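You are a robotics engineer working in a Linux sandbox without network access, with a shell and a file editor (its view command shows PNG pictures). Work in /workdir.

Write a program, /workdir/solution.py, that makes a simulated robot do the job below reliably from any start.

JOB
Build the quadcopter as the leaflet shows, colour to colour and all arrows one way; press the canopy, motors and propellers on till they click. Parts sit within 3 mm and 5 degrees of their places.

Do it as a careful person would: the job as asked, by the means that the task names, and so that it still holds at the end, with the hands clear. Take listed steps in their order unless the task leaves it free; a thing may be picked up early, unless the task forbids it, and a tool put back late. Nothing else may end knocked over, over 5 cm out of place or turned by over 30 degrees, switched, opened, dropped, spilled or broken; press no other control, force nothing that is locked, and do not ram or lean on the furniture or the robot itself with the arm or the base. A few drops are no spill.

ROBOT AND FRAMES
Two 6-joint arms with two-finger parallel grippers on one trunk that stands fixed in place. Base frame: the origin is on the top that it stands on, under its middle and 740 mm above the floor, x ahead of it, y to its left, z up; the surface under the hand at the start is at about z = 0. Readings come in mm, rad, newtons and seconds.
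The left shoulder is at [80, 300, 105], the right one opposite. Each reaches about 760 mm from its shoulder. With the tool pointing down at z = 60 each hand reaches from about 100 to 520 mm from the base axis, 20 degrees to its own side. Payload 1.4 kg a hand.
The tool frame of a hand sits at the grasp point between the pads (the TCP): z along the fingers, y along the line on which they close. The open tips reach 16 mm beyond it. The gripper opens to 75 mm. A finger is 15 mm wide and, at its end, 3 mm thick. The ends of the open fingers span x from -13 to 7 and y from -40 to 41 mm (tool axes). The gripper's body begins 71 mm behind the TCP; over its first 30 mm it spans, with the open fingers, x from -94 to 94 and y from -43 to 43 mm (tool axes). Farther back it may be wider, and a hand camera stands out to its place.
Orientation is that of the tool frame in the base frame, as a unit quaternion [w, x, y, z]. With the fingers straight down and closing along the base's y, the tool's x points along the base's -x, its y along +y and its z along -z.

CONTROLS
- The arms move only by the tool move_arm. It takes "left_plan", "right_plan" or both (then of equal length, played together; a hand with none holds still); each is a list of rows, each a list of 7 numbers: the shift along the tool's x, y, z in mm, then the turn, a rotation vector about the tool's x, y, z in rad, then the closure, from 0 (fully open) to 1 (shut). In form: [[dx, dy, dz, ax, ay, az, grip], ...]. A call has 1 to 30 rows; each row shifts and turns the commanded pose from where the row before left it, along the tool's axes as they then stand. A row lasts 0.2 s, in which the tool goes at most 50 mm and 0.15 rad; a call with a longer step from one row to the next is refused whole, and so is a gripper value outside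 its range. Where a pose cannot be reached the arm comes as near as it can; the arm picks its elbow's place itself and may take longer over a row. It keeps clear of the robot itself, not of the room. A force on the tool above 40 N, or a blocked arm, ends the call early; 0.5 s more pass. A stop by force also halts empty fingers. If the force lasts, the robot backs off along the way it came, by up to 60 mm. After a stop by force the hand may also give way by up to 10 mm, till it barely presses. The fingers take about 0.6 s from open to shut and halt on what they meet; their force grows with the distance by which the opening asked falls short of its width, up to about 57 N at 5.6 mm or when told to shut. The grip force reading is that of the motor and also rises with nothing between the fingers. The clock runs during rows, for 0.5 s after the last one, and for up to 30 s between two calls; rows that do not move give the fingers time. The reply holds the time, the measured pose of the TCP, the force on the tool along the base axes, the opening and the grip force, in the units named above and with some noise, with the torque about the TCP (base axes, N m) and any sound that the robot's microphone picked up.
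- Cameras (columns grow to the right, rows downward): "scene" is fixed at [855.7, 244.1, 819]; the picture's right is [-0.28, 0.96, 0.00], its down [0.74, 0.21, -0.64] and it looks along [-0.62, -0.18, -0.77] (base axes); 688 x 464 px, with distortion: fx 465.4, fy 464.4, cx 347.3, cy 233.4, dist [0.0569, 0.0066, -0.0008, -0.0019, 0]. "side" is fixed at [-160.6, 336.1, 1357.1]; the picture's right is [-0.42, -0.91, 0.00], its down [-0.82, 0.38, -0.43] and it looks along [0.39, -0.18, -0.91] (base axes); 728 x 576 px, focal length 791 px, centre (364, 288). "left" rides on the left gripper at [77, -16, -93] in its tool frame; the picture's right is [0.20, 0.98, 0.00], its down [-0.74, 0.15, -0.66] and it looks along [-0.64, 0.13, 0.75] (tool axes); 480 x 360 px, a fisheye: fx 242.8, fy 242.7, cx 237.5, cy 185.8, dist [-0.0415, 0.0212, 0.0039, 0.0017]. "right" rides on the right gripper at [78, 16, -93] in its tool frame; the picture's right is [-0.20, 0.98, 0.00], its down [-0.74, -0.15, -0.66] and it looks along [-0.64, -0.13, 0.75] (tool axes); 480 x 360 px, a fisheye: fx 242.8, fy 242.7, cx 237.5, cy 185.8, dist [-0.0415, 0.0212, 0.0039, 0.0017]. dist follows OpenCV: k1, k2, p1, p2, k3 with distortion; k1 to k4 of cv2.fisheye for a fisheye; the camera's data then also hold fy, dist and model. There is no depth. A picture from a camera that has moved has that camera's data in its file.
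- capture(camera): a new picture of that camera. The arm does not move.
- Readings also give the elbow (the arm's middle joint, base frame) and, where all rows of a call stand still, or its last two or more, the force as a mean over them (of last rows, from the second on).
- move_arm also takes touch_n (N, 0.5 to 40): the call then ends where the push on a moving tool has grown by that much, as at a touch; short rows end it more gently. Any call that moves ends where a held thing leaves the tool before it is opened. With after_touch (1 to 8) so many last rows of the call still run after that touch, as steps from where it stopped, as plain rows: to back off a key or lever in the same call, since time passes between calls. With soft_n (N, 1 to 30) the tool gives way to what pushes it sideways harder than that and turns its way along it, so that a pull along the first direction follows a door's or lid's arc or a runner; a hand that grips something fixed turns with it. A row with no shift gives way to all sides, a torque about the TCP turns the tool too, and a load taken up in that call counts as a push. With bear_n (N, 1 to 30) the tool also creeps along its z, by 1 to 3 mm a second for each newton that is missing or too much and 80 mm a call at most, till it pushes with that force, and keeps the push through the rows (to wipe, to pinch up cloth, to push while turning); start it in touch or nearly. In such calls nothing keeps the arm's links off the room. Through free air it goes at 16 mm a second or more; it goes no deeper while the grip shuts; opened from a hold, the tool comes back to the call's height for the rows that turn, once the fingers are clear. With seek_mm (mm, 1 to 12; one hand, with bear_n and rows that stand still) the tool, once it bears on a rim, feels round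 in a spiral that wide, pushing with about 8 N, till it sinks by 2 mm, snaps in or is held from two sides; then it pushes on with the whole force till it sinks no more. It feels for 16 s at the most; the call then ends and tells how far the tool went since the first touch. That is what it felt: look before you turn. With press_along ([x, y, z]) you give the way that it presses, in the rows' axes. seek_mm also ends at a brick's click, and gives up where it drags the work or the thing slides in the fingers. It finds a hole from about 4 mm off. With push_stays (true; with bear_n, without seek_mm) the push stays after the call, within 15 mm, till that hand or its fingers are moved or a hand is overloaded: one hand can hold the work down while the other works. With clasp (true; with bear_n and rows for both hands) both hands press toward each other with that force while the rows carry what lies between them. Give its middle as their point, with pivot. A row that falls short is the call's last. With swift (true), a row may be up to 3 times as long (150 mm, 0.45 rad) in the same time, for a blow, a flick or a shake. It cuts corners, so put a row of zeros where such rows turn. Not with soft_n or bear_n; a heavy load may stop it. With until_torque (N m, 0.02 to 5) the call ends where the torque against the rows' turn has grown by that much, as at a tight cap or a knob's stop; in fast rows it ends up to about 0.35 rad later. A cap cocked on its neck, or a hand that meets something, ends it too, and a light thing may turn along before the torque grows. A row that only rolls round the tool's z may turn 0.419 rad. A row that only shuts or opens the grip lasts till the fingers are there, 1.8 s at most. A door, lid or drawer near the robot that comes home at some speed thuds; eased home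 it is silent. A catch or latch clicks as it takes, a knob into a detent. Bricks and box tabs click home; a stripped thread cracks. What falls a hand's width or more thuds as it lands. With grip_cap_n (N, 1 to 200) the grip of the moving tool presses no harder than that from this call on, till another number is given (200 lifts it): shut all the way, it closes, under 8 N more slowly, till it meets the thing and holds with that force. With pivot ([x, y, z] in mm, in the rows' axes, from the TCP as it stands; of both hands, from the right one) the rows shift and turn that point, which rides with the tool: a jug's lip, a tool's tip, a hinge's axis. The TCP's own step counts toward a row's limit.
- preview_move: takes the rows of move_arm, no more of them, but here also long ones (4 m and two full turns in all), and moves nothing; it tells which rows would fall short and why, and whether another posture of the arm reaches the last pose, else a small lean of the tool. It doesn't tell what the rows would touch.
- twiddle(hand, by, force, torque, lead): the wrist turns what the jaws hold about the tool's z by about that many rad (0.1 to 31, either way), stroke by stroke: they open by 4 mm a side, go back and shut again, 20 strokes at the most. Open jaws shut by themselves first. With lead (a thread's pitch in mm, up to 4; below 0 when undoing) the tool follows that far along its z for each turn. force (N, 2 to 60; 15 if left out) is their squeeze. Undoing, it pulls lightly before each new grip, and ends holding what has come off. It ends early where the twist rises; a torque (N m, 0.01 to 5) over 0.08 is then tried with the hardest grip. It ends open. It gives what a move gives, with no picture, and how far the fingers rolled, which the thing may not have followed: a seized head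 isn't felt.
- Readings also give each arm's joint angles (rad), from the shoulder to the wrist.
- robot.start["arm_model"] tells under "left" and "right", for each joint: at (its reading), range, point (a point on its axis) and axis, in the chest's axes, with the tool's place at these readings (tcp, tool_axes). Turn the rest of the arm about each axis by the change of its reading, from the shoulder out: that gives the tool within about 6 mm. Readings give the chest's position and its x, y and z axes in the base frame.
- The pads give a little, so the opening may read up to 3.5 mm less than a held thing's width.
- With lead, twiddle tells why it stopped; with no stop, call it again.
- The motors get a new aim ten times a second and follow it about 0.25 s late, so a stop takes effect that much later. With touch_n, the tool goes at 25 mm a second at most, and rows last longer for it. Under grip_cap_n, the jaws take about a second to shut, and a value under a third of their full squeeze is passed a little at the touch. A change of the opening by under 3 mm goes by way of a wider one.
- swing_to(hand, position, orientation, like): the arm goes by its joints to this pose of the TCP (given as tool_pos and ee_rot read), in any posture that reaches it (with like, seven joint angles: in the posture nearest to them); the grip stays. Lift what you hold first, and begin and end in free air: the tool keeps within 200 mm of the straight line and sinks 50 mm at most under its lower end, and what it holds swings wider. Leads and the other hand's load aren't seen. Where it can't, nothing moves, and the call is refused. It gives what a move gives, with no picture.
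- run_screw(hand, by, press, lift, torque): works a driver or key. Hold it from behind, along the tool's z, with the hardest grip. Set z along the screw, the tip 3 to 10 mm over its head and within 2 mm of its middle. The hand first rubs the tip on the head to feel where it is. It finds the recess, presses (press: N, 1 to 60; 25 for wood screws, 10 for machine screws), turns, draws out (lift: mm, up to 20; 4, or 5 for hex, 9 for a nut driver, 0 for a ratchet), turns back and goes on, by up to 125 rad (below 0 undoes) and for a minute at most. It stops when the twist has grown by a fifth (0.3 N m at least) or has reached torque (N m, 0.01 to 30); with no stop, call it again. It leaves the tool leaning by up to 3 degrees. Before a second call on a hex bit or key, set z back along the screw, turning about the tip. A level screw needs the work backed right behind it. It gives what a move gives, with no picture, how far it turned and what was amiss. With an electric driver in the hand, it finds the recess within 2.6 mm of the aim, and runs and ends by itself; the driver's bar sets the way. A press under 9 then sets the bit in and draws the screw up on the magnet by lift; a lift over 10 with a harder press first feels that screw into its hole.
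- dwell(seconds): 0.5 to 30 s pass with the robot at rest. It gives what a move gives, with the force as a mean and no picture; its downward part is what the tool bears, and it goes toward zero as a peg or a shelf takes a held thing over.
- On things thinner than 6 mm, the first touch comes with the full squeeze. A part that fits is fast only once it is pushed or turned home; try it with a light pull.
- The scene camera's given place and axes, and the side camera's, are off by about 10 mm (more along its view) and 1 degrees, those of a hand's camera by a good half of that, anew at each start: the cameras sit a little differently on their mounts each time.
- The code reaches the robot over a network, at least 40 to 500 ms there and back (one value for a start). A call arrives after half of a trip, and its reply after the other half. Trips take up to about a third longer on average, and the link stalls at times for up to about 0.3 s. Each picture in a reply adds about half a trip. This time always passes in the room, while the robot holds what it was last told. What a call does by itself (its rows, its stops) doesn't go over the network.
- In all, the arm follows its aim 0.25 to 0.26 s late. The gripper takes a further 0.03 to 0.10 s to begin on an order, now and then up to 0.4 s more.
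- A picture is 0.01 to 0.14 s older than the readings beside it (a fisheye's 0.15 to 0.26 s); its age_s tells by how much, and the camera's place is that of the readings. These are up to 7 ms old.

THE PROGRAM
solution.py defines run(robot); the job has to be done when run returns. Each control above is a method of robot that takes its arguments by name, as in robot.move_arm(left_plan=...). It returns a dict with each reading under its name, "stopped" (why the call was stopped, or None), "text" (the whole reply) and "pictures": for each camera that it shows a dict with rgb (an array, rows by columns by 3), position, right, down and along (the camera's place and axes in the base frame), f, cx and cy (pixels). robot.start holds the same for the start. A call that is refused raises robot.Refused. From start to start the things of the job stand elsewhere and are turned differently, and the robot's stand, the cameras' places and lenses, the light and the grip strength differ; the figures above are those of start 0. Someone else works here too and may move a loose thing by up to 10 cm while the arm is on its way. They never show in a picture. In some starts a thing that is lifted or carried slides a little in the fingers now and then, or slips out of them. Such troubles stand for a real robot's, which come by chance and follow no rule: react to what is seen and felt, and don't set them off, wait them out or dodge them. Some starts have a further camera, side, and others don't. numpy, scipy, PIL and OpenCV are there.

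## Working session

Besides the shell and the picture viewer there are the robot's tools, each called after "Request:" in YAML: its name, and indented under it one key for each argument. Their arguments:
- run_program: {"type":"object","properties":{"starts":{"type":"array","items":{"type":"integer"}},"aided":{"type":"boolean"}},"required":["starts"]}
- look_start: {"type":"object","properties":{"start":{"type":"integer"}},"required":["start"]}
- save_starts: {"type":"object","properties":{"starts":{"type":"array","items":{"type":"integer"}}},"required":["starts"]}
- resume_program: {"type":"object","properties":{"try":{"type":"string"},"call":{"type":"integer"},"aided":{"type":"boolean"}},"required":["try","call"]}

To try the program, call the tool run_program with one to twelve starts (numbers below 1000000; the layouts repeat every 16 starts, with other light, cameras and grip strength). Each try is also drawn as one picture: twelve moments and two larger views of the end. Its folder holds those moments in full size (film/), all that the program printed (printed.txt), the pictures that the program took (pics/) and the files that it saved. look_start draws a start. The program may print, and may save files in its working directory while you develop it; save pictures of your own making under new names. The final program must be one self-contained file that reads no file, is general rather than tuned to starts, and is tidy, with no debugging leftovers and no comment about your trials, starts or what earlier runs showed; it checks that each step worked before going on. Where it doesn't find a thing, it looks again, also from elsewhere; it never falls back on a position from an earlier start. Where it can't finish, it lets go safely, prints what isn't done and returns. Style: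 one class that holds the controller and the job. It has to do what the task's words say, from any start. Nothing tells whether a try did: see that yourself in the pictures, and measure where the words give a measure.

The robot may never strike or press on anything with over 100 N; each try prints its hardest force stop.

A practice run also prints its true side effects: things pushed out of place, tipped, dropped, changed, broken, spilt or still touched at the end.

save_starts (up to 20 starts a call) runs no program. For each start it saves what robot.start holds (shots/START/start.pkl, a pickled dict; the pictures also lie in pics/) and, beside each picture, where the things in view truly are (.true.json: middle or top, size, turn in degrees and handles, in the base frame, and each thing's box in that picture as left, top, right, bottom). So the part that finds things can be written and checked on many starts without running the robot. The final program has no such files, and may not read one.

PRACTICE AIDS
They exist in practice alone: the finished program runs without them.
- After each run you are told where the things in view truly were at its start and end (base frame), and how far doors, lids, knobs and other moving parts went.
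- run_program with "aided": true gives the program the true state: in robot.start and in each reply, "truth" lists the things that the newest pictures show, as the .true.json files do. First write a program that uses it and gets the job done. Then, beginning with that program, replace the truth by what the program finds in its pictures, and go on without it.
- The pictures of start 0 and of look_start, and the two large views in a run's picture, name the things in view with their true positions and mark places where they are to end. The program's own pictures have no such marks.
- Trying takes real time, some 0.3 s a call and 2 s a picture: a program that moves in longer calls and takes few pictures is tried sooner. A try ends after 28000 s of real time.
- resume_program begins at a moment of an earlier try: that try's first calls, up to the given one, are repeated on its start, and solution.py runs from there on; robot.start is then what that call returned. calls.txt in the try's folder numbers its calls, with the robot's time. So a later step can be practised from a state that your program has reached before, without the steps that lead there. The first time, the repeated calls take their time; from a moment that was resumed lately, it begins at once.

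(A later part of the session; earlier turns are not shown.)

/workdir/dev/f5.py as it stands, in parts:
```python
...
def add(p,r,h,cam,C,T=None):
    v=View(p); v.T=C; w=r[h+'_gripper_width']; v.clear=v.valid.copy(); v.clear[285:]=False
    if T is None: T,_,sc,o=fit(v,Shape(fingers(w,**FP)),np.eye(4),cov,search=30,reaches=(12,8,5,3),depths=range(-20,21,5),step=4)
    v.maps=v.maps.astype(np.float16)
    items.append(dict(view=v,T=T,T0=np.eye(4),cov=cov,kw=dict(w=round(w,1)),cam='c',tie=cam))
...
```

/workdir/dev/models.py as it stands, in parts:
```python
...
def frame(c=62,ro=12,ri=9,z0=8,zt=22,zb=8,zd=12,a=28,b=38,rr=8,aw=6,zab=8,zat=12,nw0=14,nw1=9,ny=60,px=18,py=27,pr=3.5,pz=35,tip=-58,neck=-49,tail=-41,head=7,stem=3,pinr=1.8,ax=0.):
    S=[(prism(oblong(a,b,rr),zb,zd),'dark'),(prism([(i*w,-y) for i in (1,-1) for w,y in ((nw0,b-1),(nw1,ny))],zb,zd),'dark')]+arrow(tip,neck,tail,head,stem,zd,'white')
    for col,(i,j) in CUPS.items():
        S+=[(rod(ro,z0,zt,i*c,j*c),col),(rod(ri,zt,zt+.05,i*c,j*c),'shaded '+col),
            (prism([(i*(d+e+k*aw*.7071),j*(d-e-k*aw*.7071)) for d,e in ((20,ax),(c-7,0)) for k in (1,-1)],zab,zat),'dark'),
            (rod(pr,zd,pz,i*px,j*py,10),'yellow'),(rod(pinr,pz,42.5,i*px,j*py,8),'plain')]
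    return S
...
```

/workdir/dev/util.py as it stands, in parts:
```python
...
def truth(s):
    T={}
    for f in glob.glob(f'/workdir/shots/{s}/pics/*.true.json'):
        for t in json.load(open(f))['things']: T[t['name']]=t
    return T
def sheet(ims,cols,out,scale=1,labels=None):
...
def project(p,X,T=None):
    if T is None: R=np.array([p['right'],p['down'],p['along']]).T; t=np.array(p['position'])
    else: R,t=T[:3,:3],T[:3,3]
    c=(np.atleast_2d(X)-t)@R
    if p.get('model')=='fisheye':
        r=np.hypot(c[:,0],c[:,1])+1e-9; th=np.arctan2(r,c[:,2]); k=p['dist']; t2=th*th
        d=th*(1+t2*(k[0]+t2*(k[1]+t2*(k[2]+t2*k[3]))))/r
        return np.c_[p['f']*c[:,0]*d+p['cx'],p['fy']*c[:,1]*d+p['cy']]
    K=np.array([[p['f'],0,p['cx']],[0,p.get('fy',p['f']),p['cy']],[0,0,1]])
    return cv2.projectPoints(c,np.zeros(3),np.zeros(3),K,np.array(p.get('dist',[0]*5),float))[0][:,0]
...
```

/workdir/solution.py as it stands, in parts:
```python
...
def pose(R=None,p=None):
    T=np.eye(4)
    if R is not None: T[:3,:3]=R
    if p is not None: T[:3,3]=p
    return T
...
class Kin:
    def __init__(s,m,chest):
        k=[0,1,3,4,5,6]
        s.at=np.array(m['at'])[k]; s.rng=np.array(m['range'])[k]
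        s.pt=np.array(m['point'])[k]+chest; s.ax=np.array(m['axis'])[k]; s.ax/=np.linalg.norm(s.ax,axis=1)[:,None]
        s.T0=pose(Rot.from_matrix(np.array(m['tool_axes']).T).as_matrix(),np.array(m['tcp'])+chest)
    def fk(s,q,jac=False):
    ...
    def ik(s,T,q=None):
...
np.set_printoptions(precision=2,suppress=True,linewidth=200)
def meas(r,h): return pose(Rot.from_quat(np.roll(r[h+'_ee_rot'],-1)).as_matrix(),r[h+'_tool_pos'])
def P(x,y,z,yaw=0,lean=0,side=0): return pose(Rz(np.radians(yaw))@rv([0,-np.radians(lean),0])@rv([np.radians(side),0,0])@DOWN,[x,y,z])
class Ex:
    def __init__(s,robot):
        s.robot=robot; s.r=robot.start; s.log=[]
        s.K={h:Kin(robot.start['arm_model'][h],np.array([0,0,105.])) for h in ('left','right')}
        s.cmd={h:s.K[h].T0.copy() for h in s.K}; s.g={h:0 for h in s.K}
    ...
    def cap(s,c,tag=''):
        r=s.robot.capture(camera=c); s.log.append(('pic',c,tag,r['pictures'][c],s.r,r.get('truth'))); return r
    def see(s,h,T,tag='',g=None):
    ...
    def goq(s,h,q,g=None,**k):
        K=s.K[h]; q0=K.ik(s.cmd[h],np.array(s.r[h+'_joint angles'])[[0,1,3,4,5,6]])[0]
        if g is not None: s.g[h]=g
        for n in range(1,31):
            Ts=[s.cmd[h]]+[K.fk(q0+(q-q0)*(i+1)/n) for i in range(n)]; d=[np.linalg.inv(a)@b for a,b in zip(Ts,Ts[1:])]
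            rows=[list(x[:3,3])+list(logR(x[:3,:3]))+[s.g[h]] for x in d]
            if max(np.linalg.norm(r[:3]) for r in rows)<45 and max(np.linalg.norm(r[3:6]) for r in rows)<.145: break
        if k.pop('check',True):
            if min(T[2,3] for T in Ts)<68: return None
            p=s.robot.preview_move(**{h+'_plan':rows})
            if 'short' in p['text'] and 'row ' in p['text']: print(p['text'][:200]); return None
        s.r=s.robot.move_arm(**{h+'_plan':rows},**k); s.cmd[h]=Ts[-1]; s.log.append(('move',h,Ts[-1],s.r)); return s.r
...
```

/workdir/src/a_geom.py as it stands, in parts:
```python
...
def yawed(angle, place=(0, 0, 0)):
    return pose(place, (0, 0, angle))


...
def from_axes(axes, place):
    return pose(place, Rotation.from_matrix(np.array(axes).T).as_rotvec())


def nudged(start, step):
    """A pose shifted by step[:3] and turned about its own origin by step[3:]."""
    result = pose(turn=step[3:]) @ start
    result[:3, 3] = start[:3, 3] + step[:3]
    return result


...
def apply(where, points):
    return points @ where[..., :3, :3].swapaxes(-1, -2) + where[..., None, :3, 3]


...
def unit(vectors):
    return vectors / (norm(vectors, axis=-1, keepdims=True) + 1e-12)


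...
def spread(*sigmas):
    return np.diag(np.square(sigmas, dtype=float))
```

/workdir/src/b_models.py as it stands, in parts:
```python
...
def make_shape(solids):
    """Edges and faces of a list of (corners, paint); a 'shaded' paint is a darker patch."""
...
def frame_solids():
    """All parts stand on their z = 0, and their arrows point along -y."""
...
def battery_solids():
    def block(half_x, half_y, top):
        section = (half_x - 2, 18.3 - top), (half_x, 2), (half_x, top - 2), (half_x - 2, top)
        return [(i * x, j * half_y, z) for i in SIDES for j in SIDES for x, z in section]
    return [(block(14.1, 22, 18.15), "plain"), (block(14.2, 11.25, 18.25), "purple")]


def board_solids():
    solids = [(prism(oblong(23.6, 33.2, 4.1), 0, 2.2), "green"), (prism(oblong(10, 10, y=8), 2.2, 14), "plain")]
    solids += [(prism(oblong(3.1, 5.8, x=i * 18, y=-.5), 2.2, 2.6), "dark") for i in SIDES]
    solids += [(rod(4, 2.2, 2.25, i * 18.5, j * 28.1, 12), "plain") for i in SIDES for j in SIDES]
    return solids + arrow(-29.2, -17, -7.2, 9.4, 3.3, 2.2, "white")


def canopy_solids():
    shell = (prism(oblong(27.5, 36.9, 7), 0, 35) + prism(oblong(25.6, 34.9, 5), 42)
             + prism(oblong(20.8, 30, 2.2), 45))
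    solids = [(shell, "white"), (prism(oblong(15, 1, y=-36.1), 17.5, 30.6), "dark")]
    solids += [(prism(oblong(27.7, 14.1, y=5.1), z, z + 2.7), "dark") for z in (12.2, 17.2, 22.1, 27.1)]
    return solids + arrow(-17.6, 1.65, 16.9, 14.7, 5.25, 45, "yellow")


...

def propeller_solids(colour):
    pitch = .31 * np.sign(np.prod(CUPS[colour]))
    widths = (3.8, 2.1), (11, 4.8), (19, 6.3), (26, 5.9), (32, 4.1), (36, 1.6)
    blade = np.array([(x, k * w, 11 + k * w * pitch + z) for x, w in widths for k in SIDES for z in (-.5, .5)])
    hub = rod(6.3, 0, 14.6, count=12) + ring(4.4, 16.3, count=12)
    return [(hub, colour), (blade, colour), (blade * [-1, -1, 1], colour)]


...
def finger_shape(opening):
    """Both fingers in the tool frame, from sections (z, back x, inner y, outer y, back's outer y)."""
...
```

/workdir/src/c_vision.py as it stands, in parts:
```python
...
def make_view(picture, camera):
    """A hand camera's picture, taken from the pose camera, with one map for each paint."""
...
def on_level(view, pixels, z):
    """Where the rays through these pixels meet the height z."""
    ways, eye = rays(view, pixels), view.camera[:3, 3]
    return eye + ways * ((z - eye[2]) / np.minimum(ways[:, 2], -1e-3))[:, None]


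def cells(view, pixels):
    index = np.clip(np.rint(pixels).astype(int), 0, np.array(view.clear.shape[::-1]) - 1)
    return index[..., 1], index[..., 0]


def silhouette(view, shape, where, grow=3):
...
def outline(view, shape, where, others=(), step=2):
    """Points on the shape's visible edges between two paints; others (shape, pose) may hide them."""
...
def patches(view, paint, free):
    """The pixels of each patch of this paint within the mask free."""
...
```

View /workdir/v/a.png

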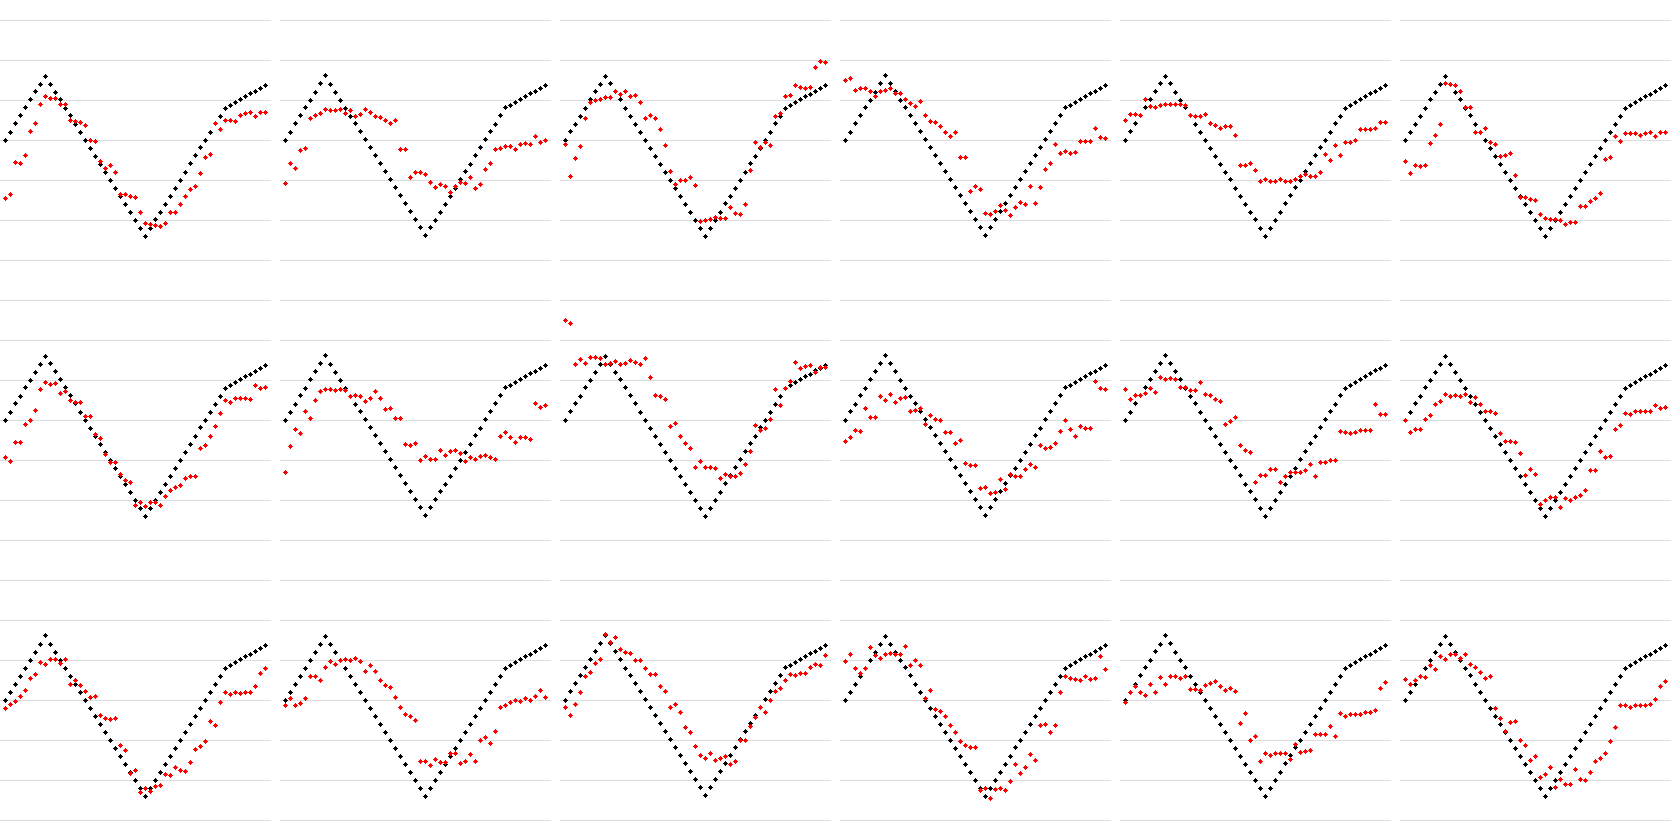

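```bash
cd /workdir/src; cat > d_arm.py <<'E'
# ---------------------------------------------------------------------------- arms

JOINTS = [0, 1, 3, 4, 5, 6]
STIFFNESS = np.array([80, 80, 80, 10, 10, 10]) * 1e3  # N mm / rad
TRAIL = np.array([4, 10, 7, 8, 7, 6]) * 1e-3  # how far friction keeps a joint behind its aim
# An arm's errors, row by row: joint offsets, sag per N m, backlash, the pose of its foot,
# the pose of its hand, and a rest that changes with the posture.
ERROR_MEAN = np.array([[0, 0, 0, 0, 0, 0], [0, 1e-3, 0, .01, .01, 0], [-3e-3, -6e-4, -4e-4, -1e-3, -1e-3, -1e-3],
                       [0, 0, 0, 0, -.012, 0], [0, 0, 0, 0, 0, 0], [0, 0, 0, 0, 0, 0]]).ravel()
ERROR_SIGMA = np.array([[.02, .02, .02, .05, .05, .05], [0, 1e-3, 1e-3, 5e-3, 6e-3, 4e-3], [5e-4] * 6,
                        [7, 5, 2, .004, .006, 0], [.7, .7, .7, .004, .004, .004], [.6, .6, .4, .003, .003, .003]]).ravel()
ERRORS = len(ERROR_MEAN)


def make_arm(name, start):
    model = start["arm_model"][name]
    chest = from_axes(start["chest axes"], start["chest position"])
    zero, limits, points, axes = (np.array(model[key], float)[JOINTS] for key in ("at", "range", "point", "axis"))
    points, axes = apply(chest, points), unit(axes) @ chest[:3, :3].T
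    twists = np.zeros((6, 4, 4))
    twists[:, :3, :3] = np.cross(np.eye(3), axes[:, None])
    twists[:, :3, 3] = np.cross(points, axes)
    return Record(name=name, side=np.sign(points[0, 1]), zero=zero, low=limits[:, 0], high=limits[:, 1],
                  points=points, axes=axes, twists=twists, tool=chest @ from_axes(model["tool_axes"], model["tcp"]),
                  errors=ERROR_MEAN.copy(), angles=zero.copy(), aim=zero.copy(), trail=TRAIL.copy(),
                  bias=np.zeros(6), grip=0.0, opening=75.0, load=None)


def linkage(arm, angles):
    """The tool's pose as the robot reads it, and the joints' axes and points, for (stacks of) angles."""
    where, axes, points = np.eye(4), [], []
    for k, twist in enumerate(arm.twists):
        turn = (angles[..., k] - arm.zero[k])[..., None, None]
        where = where @ (np.eye(4) + np.sin(turn) * twist + (1 - np.cos(turn)) * (twist @ twist))
        axes.append(where[..., :3, :3] @ arm.axes[k])
        points.append(where[..., :3, :3] @ arm.points[k] + where[..., :3, 3])
    return where @ arm.tool, np.stack(axes, -2), np.stack(points, -2)


def true_tool(arm, angles, pull=0, change=0):
    """The tool's true pose and its Jacobian; pull is the joints' aim less their angles."""
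    offset, sag, backlash, foot, hand, rest = (arm.errors + change).reshape(6, 6)
    tool, axes, points = linkage(arm, angles)
    middles = np.concatenate([(points[..., 1:4, :] + points[..., 2:5, :]) / 2, apply(tool, np.array([[0, 0, -110]]))], -2)
    weights = np.array([11.8, 9.8, 6.9, 7.8]) * (np.arange(6)[:, None] <= [1, 2, 3, 5])
    moment = weights @ middles - weights.sum(1)[:, None] * points
    load = (axes[..., 1] * moment[..., 0] - axes[..., 0] * moment[..., 1]) / 1e3
    tool, axes, points = linkage(arm, angles + offset + sag * load + backlash * np.tanh(pull / .004))
    jacobian = np.concatenate([np.cross(axes, tool[..., None, :3, 3] - points), axes], -1).swapaxes(-1, -2)
    stand = pose(arm.points[0] + foot[:3], foot[3:]) @ pose(-arm.points[0])
    return stand @ tool @ pose(*(hand + rest).reshape(2, 3)), jacobian


def joint_angles(arm, goals, angles=None, margin=.03):
    """Angles for (stacks of) true tool poses, and by how much each falls short; place goes before turn."""
    if angles is None:
        x, y = np.moveaxis(goals[..., :2, 3] - arm.points[0, :2], -1, 0)
        angles = np.multiply.outer(np.arctan2(y, x) * arm.axes[0, 2], np.eye(6)[0]) + [0, .3, 1.6, 1.1, 1.57, 0]
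    low, high, scale = arm.low + margin, arm.high - margin, np.array([1, 1, 1, 50, 50, 50])
    for _ in range(24):
        tool, jacobian = true_tool(arm, angles)
        miss, free = gap(goals, tool) * scale, np.ones(angles.shape, bool)
        if np.abs(miss).max() < .02:
            break
        for _ in range(2):
            usable = (jacobian * scale[:, None] * free[..., None, :]).swapaxes(-1, -2)
            step = solve(usable @ usable.swapaxes(-1, -2) + 20 * np.eye(6), usable @ miss[..., None])[..., 0]
            free &= ~((angles <= low) & (step < 0) | (angles >= high) & (step > 0))
        angles = np.clip(angles + step / np.maximum(np.abs(step).max(-1, keepdims=True) / .4, 1), low, high)
    return angles, norm(miss, axis=-1)


@lru_cache(maxsize=None)
def hand_points(opening):
    """Points on the fingers, the gripper's body and the camera, in the tool frame."""
    ends = finger_shape(opening).ends
    fingers = np.unique(np.linspace(ends[:, 0], ends[:, 1], 4).reshape(-1, 3).round(), axis=0)
    body = list(product(np.linspace(-94, 94, 7), (-43, 0, 43), (-71, -100)))
    camera = list(product((62, 104), (-38, 0, 38), (-80, -118)))
    wrist = list(product((-100, -45, 0), (-40, 40), (-160, -230)))
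    return np.vstack([fingers, body, camera, wrist])


E
cat > e_job.py <<'E'
# ---------------------------------------------------------------------------- the job

ANY_TURN = np.radians(np.arange(0, 360, 15))
HALF_TURNS, QUARTER_TURNS = np.radians([0, 180]), np.radians([0, 90, 180, 270])
# For each kind of part:
#   level, span  height and least and greatest length of the patch of colour that gives it away
#   rock         how far it may be tilted where it rests
#   grips, at    turns of the hand round it, and the place of the finger tips on it
#   width        between the fingers
#   alike        turns that leave it as good as before
#   entry, seat  its height over the frame's feet where it first meets its place, and when home
#   press        the force that takes it home; clicks: whether it snaps in there
KINDS = {
    "frame": dict(rock=.002),
    "battery": dict(level=17, span=(20, 50), rock=.01, grips=HALF_TURNS + np.pi / 2, at=(0, 0, 9), width=28,
                    alike=HALF_TURNS, entry=24, seat=17, press=4, clicks=False),
    "board": dict(level=8, span=(45, 95), rock=.12, grips=QUARTER_TURNS, at=(0, 8, 4.5), width=20,
                  alike=[0], entry=43, seat=37, press=4, clicks=False),
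    "canopy": dict(level=47, span=(20, 48), rock=.01, grips=HALF_TURNS + np.pi / 2, at=(0, 0, 20), width=55,
                   alike=[0], entry=39, seat=17, press=22, clicks=True),
    "motor": dict(level=18, span=(7, 38), rock=.01, grips=ANY_TURN, at=(0, 0, 12.5), width=17,
                  alike=ANY_TURN, entry=25, seat=15, press=22, clicks=True),
    "propeller": dict(level=13, span=(22, 95), rock=.06, grips=HALF_TURNS, at=(0, 0, 4), width=13,
                      alike=ANY_TURN, entry=45, seat=39, press=22, clicks=True),
}
LEANS = np.radians([-20, -10, 0, 10, 20, 30])
SAFE_HEIGHT = 78  # of the lowest point of hand and load on the way
# Survey views: turn of the arm toward the middle (degrees), reach, height, outward lean (degrees).
SURVEY = [(-14, 300, 150, 15), (22, 300, 150, 15), (58, 300, 150, 15), (85, 170, 140, 0), (25, 170, 140, 0),
          (-35, 170, 140, 0), (-10, 320, 170, 32), (15, 320, 170, 32), (40, 340, 170, 32)]
PARK = (-35, 200, 130, 0)


def make_thing(kind, paint, solids, place=(0, 0)):
    """A part; carrier is the arm or frame that bears it, and local its pose there."""
    name = f"{paint} {kind}" if any(place) else kind
    return Record(name=name, kind=kind, paint=paint, shape=make_shape(solids), place=place, pose=None, lost=True,
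                  carrier=None, local=None, doubt=None, done=False, **KINDS[kind])


class QuadcopterBuilder:
    """Finds the parts, and mounts them one by one in the leaflet's order."""

    def __init__(self, robot):
        self.robot = robot
        self.arms = [make_arm(name, robot.start) for name in ("left", "right")]
        self.frame = make_thing("frame", "dark", frame_solids())
        self.parts = [make_thing("battery", "purple", battery_solids()), make_thing("board", "green", board_solids()),
                      make_thing("canopy", "yellow", canopy_solids())]
        for kind, solids in (("motor", motor_solids), ("propeller", propeller_solids)):
            self.parts += [make_thing(kind, colour, solids(colour), cup) for colour, cup in CUPS.items()]
        self.things = [self.frame] + self.parts
        sizes = [ERRORS] * len(self.arms) + [6] * len(self.things)
        for owner, end, size in zip(self.arms + self.things, np.cumsum(sizes), sizes):
            owner.slots = np.arange(end - size, end)
        self.doubt = spread(*ERROR_SIGMA, *ERROR_SIGMA, *[0] * 6 * len(self.things))
        self.read(robot.start)
        for arm in self.arms:
            self.find_camera(arm, robot.start["pictures"][arm.name])

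    # ------------------------------------------------------------------------ estimates

    def find_camera(self, arm, picture):
        """Finds the camera's true place on the hand from its picture of the open fingers."""
        given = from_axes([picture[axis] for axis in ("right", "down", "along")], picture["position"])
        view = make_view(picture, inv(linkage(arm, arm.angles)[0]) @ given)
        found = fit(view, finger_shape(round(arm.opening)), pose(), spread(8, 8, 8, .012, .012, .012), search=30,
                    reaches=(12, 8, 5, 3, 2), depths=range(-20, 21, 5), step=4)
        arm.camera = inv(found.pose) @ view.camera
        return found.score

    def tool(self, arm, change=0):
        return true_tool(arm, arm.angles, arm.aim - arm.bias - arm.angles, change)[0]

    def where(self, thing):
        if thing.carrier is None:
            return thing.pose
        return (self.frame.pose if thing.carrier is self.frame else self.tool(thing.carrier)) @ thing.local

    def others(self, *skipped):
        return [(thing.shape, self.where(thing)) for thing in self.things
                if thing.pose is not None and not any(thing is other for other in skipped)]

    def forget(self, slots, keep, fresh):
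        self.doubt[slots] *= keep
        self.doubt[:, slots] *= keep
        self.doubt[np.ix_(slots, slots)] += fresh

    def read(self, reply):
        """Takes in a reply's readings; the tool's place is given more finely than the angles."""
        for arm in self.arms:
            angles = np.array(reply[arm.name + "_joint angles"])[JOINTS]
            tool, axes, points = linkage(arm, angles)
            angles += (reply[arm.name + "_tool_pos"] - tool[:3, 3]) @ np.linalg.pinv(np.cross(axes, tool[:3, 3] - points))
            keep = np.exp(-norm(angles - arm.angles) / .5)
            arm.errors[-6:] *= keep
            self.forget(arm.slots[-6:], keep, (1 - keep ** 2) * spread(*ERROR_SIGMA[-6:]))
            arm.angles, arm.opening = angles, reply[arm.name + "_gripper_width"]

    def expectation(self, view, thing, where, fresh=None):
        """How a thing's pose, as this view shows it, hangs on the filter's state, and its doubt."""
        slope = np.zeros((6, len(self.doubt)))
        lever = where[:3, 3] - self.tool(view.arm)[:3, 3]
        slope[:, view.arm.slots] = -np.c_[view.slope[:, :3] + np.cross(view.slope[:, 3:], lever), view.slope[:, 3:]].T
        slope[:, thing.slots] = np.eye(6) * (fresh is None)
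        doubt = slope @ self.doubt @ slope.T + spread(.25, .25, .4, .004, .004, .004)
        return slope, doubt if fresh is None else doubt + fresh

    def fuse(self, view, thing, found):
        slope, doubt = self.expectation(view, thing, thing.pose)
        gain = self.doubt @ slope.T @ inv(doubt)
        change = gain @ gap(found.pose, thing.pose)
        self.doubt -= .99 * gain @ (doubt - found.doubt) @ gain.T
        self.doubt = (self.doubt + self.doubt.T) / 2
        for arm in self.arms:
            arm.errors += change[arm.slots]
        for other in self.things:
            if other.pose is not None:
                other.pose = nudged(other.pose, change[other.slots])
        view.camera = self.tool(view.arm) @ view.arm.camera
        view.seen.add(thing.name)

    # ------------------------------------------------------------------------ looking

    def look(self, arm):
        """Takes a picture and brings all that it shows up to date."""
        picture = self.robot.capture(camera=arm.name)["pictures"][arm.name]
        tool = self.tool(arm)
        view = make_view(picture, tool @ arm.camera)
        view.arm, view.seen, view.patches = arm, set(), {}
        view.clear &= ~silhouette(view, finger_shape(round(arm.opening)), tool)
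        view.slope = gap(np.array([self.tool(arm, change) for change in 1e-5 * np.eye(ERRORS)]), tool) * 1e5
        if arm.load:
            self.track_load(view, arm.load)
        loose = [thing for thing in self.things if thing.carrier is None]
        for thing in loose:
            if thing.pose is not None:
                self.track(view, thing)
        for thing in loose:
            if thing.lost:
                self.detect(view, thing)
        return view

    def track(self, view, thing):
        """Looks for a thing where it is thought to be."""
        distance = norm(thing.pose[:3, 3] - view.camera[:3, 3])
        corners = project(view, apply(thing.pose, thing.shape.corners))
        if distance > 400 or view.clear[cells(view, corners)].mean() < .3:
            return
        doubt = self.expectation(view, thing, thing.pose)[1]
        search = int(np.clip(3 * view.focal[0] / distance * np.sqrt(doubt.diagonal()[:3].max()), 4, 30))
        found = fit(view, thing.shape, thing.pose, doubt, self.others(thing), search, (min(search, 8), 3, 2))
        if found.score > .5 and found.shown > .3:
            self.fuse(view, thing, found)
            thing.lost = False
        elif found.shown > .6 and distance < 260:
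            thing.lost = True

    def track_load(self, view, part):
        """Finds how a part sits between the fingers; it may have slid."""
        in_hand = Record(**{**vars(view), "camera": view.arm.camera})
        fingers = [(finger_shape(round(view.arm.opening)), pose())]
        stayed = fit(in_hand, part.shape, part.local, part.doubt, fingers, 4)
        slid = fit(in_hand, part.shape, part.local, part.doubt + spread(3, .3, 3, .02, .15, .02), fingers, 20,
                   (8, 5, 3, 2))
        found = slid if slid.score > stayed.score + .08 else stayed
        if found.score > .4:
            part.local, part.doubt = found.pose, found.doubt + spread(.1, .1, .1, .004, .004, .004)
            view.seen.add(part.name)

    def spots(self, view, paint, level, span):
        """Middle and direction of each unexplained patch of a paint that has this length at this height."""
        key = paint, len(view.seen)
        if key not in view.patches:
            free = view.clear.copy()
            for thing in self.things:
                if thing.name in view.seen or thing.carrier is self.frame and not self.frame.lost:
                    free &= ~silhouette(view, thing.shape, self.where(thing))
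            view.patches[key] = patches(view, paint, free)
        for pixels in view.patches[key]:
            middle, size, angle = cv2.minAreaRect(on_level(view, pixels, level)[:, :2].astype(np.float32))
            within_reach = min(norm(middle - arm.points[0, :2]) for arm in self.arms) < 600
            if span[0] < max(size) < span[1] and within_reach and norm([*middle, level] - view.camera[:3, 3]) < 400:
                yield np.array(middle), np.radians(angle + 90 * (size[1] > size[0]))

    def guesses(self, view, thing):
        """Poses in which a thing could lie, going by patches of colour."""
        if thing is not self.frame:
            turns = {"motor": [0], "propeller": [0], "battery": QUARTER_TURNS[:2], "board": QUARTER_TURNS}
            return [yawed(angle + turn, (*middle, 2)) for middle, angle in self.spots(view, thing.paint, thing.level, thing.span)
                    for turn in turns.get(thing.kind, ANY_TURN[::2])]
        cups, poses = [], []
        for colour, cup in CUPS.items():
            level = max([22] + [part.seat + part.level for part in self.parts if part.done and part.place == cup])
            cups += [(complex(*cup), complex(*middle)) for middle, _ in self.spots(view, colour, level, (14, 2 * level))]
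        for (one, one_at), (two, two_at) in combinations(cups, 2):
            if one != two and .85 < abs((two_at - one_at) / (two - one)) < 1.15:
                turn = (two_at - one_at) / (two - one)
                middle = one_at - turn * one
                poses.append(yawed(np.angle(turn), (middle.real, middle.imag, 0)))
        return poses

    def detect(self, view, thing):
        """Looks for a thing all over a picture."""
        height = {"frame": .2, "board": 5}.get(thing.kind, 2.5)
        fresh = spread(20, 20, height, thing.rock, thing.rock, .3)
        best, others = None, self.others(thing)
        for guess in self.guesses(view, thing):
            doubt = self.expectation(view, thing, guess, fresh)[1]
            found = fit(view, thing.shape, guess, doubt, others, 10, (8, 5, 3, 2))
            if found.score > (best[1].score if best else .55) and found.shown > .6:
                best = guess, found
        if best:
            thing.pose, thing.lost = best[0], False
            self.forget(thing.slots, 0, fresh)
            self.fuse(view, thing, best[1])
E
cat > ../dev/mk.sh <<'E'
#!/bin/bash
# mk.sh [extra files]: builds dev/main.py (clean) and solution.py (clean + extras)
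cd /workdir; cat src/[a-f]_*.py > dev/main.py; cd dev; cat main.py "$@" > ../solution.py; python -c "import ast;ast.parse(open('../solution.py').read())"
E
chmod +x ../dev/mk.sh; cd ../dev; cat src 2>/dev/null; cat ../src/[a-f]_*.py > main.py
cat > r1.py <<'E'
import sys,pickle,time,glob
import main as M
from main import *
from util import sheet,truth
np.set_printoptions(precision=1,suppress=True,linewidth=220)
fit0=M.fit; FL=[]
def fit1(view,shape,*a,**k):
    f=fit0(view,shape,*a,**k); FL.append((shape,f,sys._getframe(1).f_code.co_name)); return f
M.fit=fit1
def overlay(B,v):
    im=np.ascontiguousarray(v.rgb[:,:,::-1]).astype(np.uint8)
    for t in B.things:
        if t.pose is None: continue
        for p in outline(v,t.shape,B.where(t),step=4).pixels: im[int(p[1]+.5),int(p[0]+.5)]=(255,255,0) if t.name in v.seen else (255,0,255)
    return im
stats={}
for run in sys.argv[1:]:
    st,log=pickle.load(open(f'../runs/{run}/log.pkl','rb')); TR=truth(int(run.split('start')[1])%16)
    for l in log:
        if l[0]=='pic': TR.update({t['name']:t for t in l[5]})
    cur=[None]; B=QuadcopterBuilder(Record(start=st,capture=lambda camera:{'pictures':{camera:cur[0]}})); A={a.name:a for a in B.arms}; ims=[]; t0=time.time(); first={}
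    from kin import Kin
    for l in log:
        a=A[l[1]]
        if l[0]=='move': B.read(l[3]); a.aim=Kin(st['arm_model'][a.name],np.array([0,0,105.])).ik(l[2],a.angles)[0]
        else:
            cur[0]=l[3]; FL.clear(); v=B.look(a); ims.append(overlay(B,v))
            for n in v.seen: first.setdefault(n,[]).append(len(ims)-1)
            for t in B.things:
                tr=[x for n,x in TR.items() if n.endswith(t.name)][0]; best={}
                for sh,f,who in FL:
                    if sh is t.shape and f.shown>.6:
                        dy=(np.degrees(np.arctan2(f.pose[1,0],f.pose[0,0]))-tr['yaw']); per={'motor':1,'propeller':180,'battery':180}.get(t.kind,360)
                        ok=norm(f.pose[:2,3]-tr['centre'][:2])<35 and abs((dy+per/2)%per-per/2)<20; best[ok]=max(best.get(ok,(0,)),(round(f.score,2),run[-2:],len(ims)-1,int(f.size),*f.pose[:2,3].astype(int).tolist()))
                for ok,b in best.items(): stats.setdefault((t.kind,bool(ok)),[]).append(b)
    out=[]
    for t in B.things:
        tr=[x for n,x in TR.items() if n.endswith(t.name)][0]
        if t.pose is None: out.append(f"{t.name} MISSING {tr['centre']}"); continue
        c=apply(t.pose,np.array([[0,0,t.shape.corners[:,2].max()/2]]))[0]; out.append(f"{t.name[0]}{t.kind[:2]} {c-tr['centre']}x{len(first[t.name])}{'L'*t.lost}")
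    print(run,f'{time.time()-t0:.0f}s',' '.join(out)); sheet(ims,5,f'../v/r_{run}.png',labels=range(99))
for k in sorted(stats): print(k,len(stats[k]),np.percentile([s[0] for s in stats[k]],[5,25,50,95])*100,'' if k[1] else [tuple(map(str,s)) for s in sorted(stats[k])[-3:]])
E
python r1.py 005_start1 005_start3 005_start5 005_start7
```

```text
005_start1 4s ffr [-11.1   1.2  -0.7]x9 bba [-9.1 -1.3  0.7]x7 bbo [-8.8 -0.7 -0.6]x7 cca [-12.2  -0.    0.8]x9 rmo [-10.9  -0.6  -0.5]x11 gmo [-11.8   0.5   0.5]x3 ymo [-9.7 -1.2 -1.1]x8 bmo [-11.7   0.6  -1.7]x5 rpr [-11.3  -0.3   0.5]x11 gpr [-13.5  -0.2   0.5]x5 ypr [-11.5  -0.7   0.6]x9 bpr [-12.2   0.6  -0.4]x5
005_start3 9s ffr [-2.4  0.6 -0.7]x10 bba [-2.   0.6  1.5]x3 bbo [-1.9  1.2  0.5]x7 cca [-2.3  1.3  0.7]x7 rmo [-2.3  1.4 -0.5]x8 gmo [-1.6  0.5 -0. ]x4 ymo [-1.6  1.  -0.2]x6 blue motor MISSING [14.0, -169.0, 15.0] rpr [-2.4  1.   1.1]x6 gpr [-2.4  2.5  1.6]x4 ypr [-1.8  0.9  0.6]x2 bpr [-2.   0.7  0.9]x9
005_start5 8s ffr [-2.3  1.3 -0.7]x11 bba [-2.1  1.3  1.5]x3 bbo [-2.5  1.5  0.3]x7 cca [-2.6  1.6  1.1]x2 rmo [-3.8  1.5  0. ]x6 gmo [-1.7  1.9  0.4]x6 ymo [-2.1  1.4 -0.1]x4 bmo [-2.2  1.7  0.3]x3 rpr [-2.4  1.5  0.1]x8 gpr [-1.2  2.1 -0.8]x3 ypr [-3.   0.9  0.3]x6 bpr [-2.   1.6  0.9]x9
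005_start7 3s ffr [-4.5  1.6 -0.7]x10 bba [-6.1  2.2  0.1]x8 bbo [-6.1  1.2  0.8]x6 cca [-5.   0.9  1.6]x6 rmo [-9.4 -0.1  1.5]x3 gmo [-3.8  2.  -0.8]x8 ymo [-6.1  1.1 -0.5]x5 bmo [-4.2  0.7  0.8]x3 rpr [-10.5   3.    1.3]x3 gpr [-2.5  1.8 -0.1]x2 ypr [-6.9 -0.2  2.7]x2 bpr [-3.   2.6 -0.8]x8
('battery', False) 4 [27.5 29.2 33.  41.9] [('0.3', 't3', '1', '58', '160', '181'), ('0.36', 't5', '1', '58', '183', '198'), ('0.43', 't7', '0', '47', '371', '229')]
('battery', True) 23 [37.9 63.5 80.  90. ] 
('board', False) 4 [42.8 45.7 48.5 54.2] [('0.47', 't3', '0', '190', '380', '320'), ('0.5', 't5', '0', '213', '389', '271'), ('0.55', 't1', '0', '242', '329', '256')]
('board', True) 24 [61.  68.8 72.  81. ] 
('canopy', False) 17 [14.8 24.  27.  46.8] [('0.44', 't1', '10', '134', '415', '-267'), ('0.45', 't7', '1', '210', '171', '69'), ('0.54', 't5', '14', '295', '310', '-219')]
('canopy', True) 24 [42.3 60.7 69.  83.7] 
('frame', False) 7 [12.6 17.  20.  25.2] [('0.2', 't7', '3', '581', '276', '28'), ('0.21', 't5', '3', '319', '398', '-35'), ('0.27', 't3', '2', '298', '280', '21')]
('frame', True) 31 [72.5 77.5 82.  88.5] 
('motor', False) 8 [26.5 31.  34.5 44.5] [('0.36', 't7', '10', '57', '346', '-153'), ('0.38', 't3', '4', '52', '216', '-65'), ('0.48', 't3', '0', '44', '447', '302')]
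('motor', True) 86 [57.2 70.2 76.  91. ] 
('propeller', False) 11 [19.5 29.5 34.  45. ] [('0.38', 't7', '1', '47', '408', '108'), ('0.43', 't1', '6', '65', '478', '457'), ('0.47', 't7', '6', '57', '484', '560')]
('propeller', True) 82 [69.  82.2 90.  98. ] 
```

```bash
cd /workdir/v; python -c "
import cv2;cv2.imwrite('a.png',cv2.resize(cv2.imread('r_005_start3.png'),None,fx=.75,fy=.75,interpolation=cv2.INTER_AREA))"
```

```text
(no output)
```

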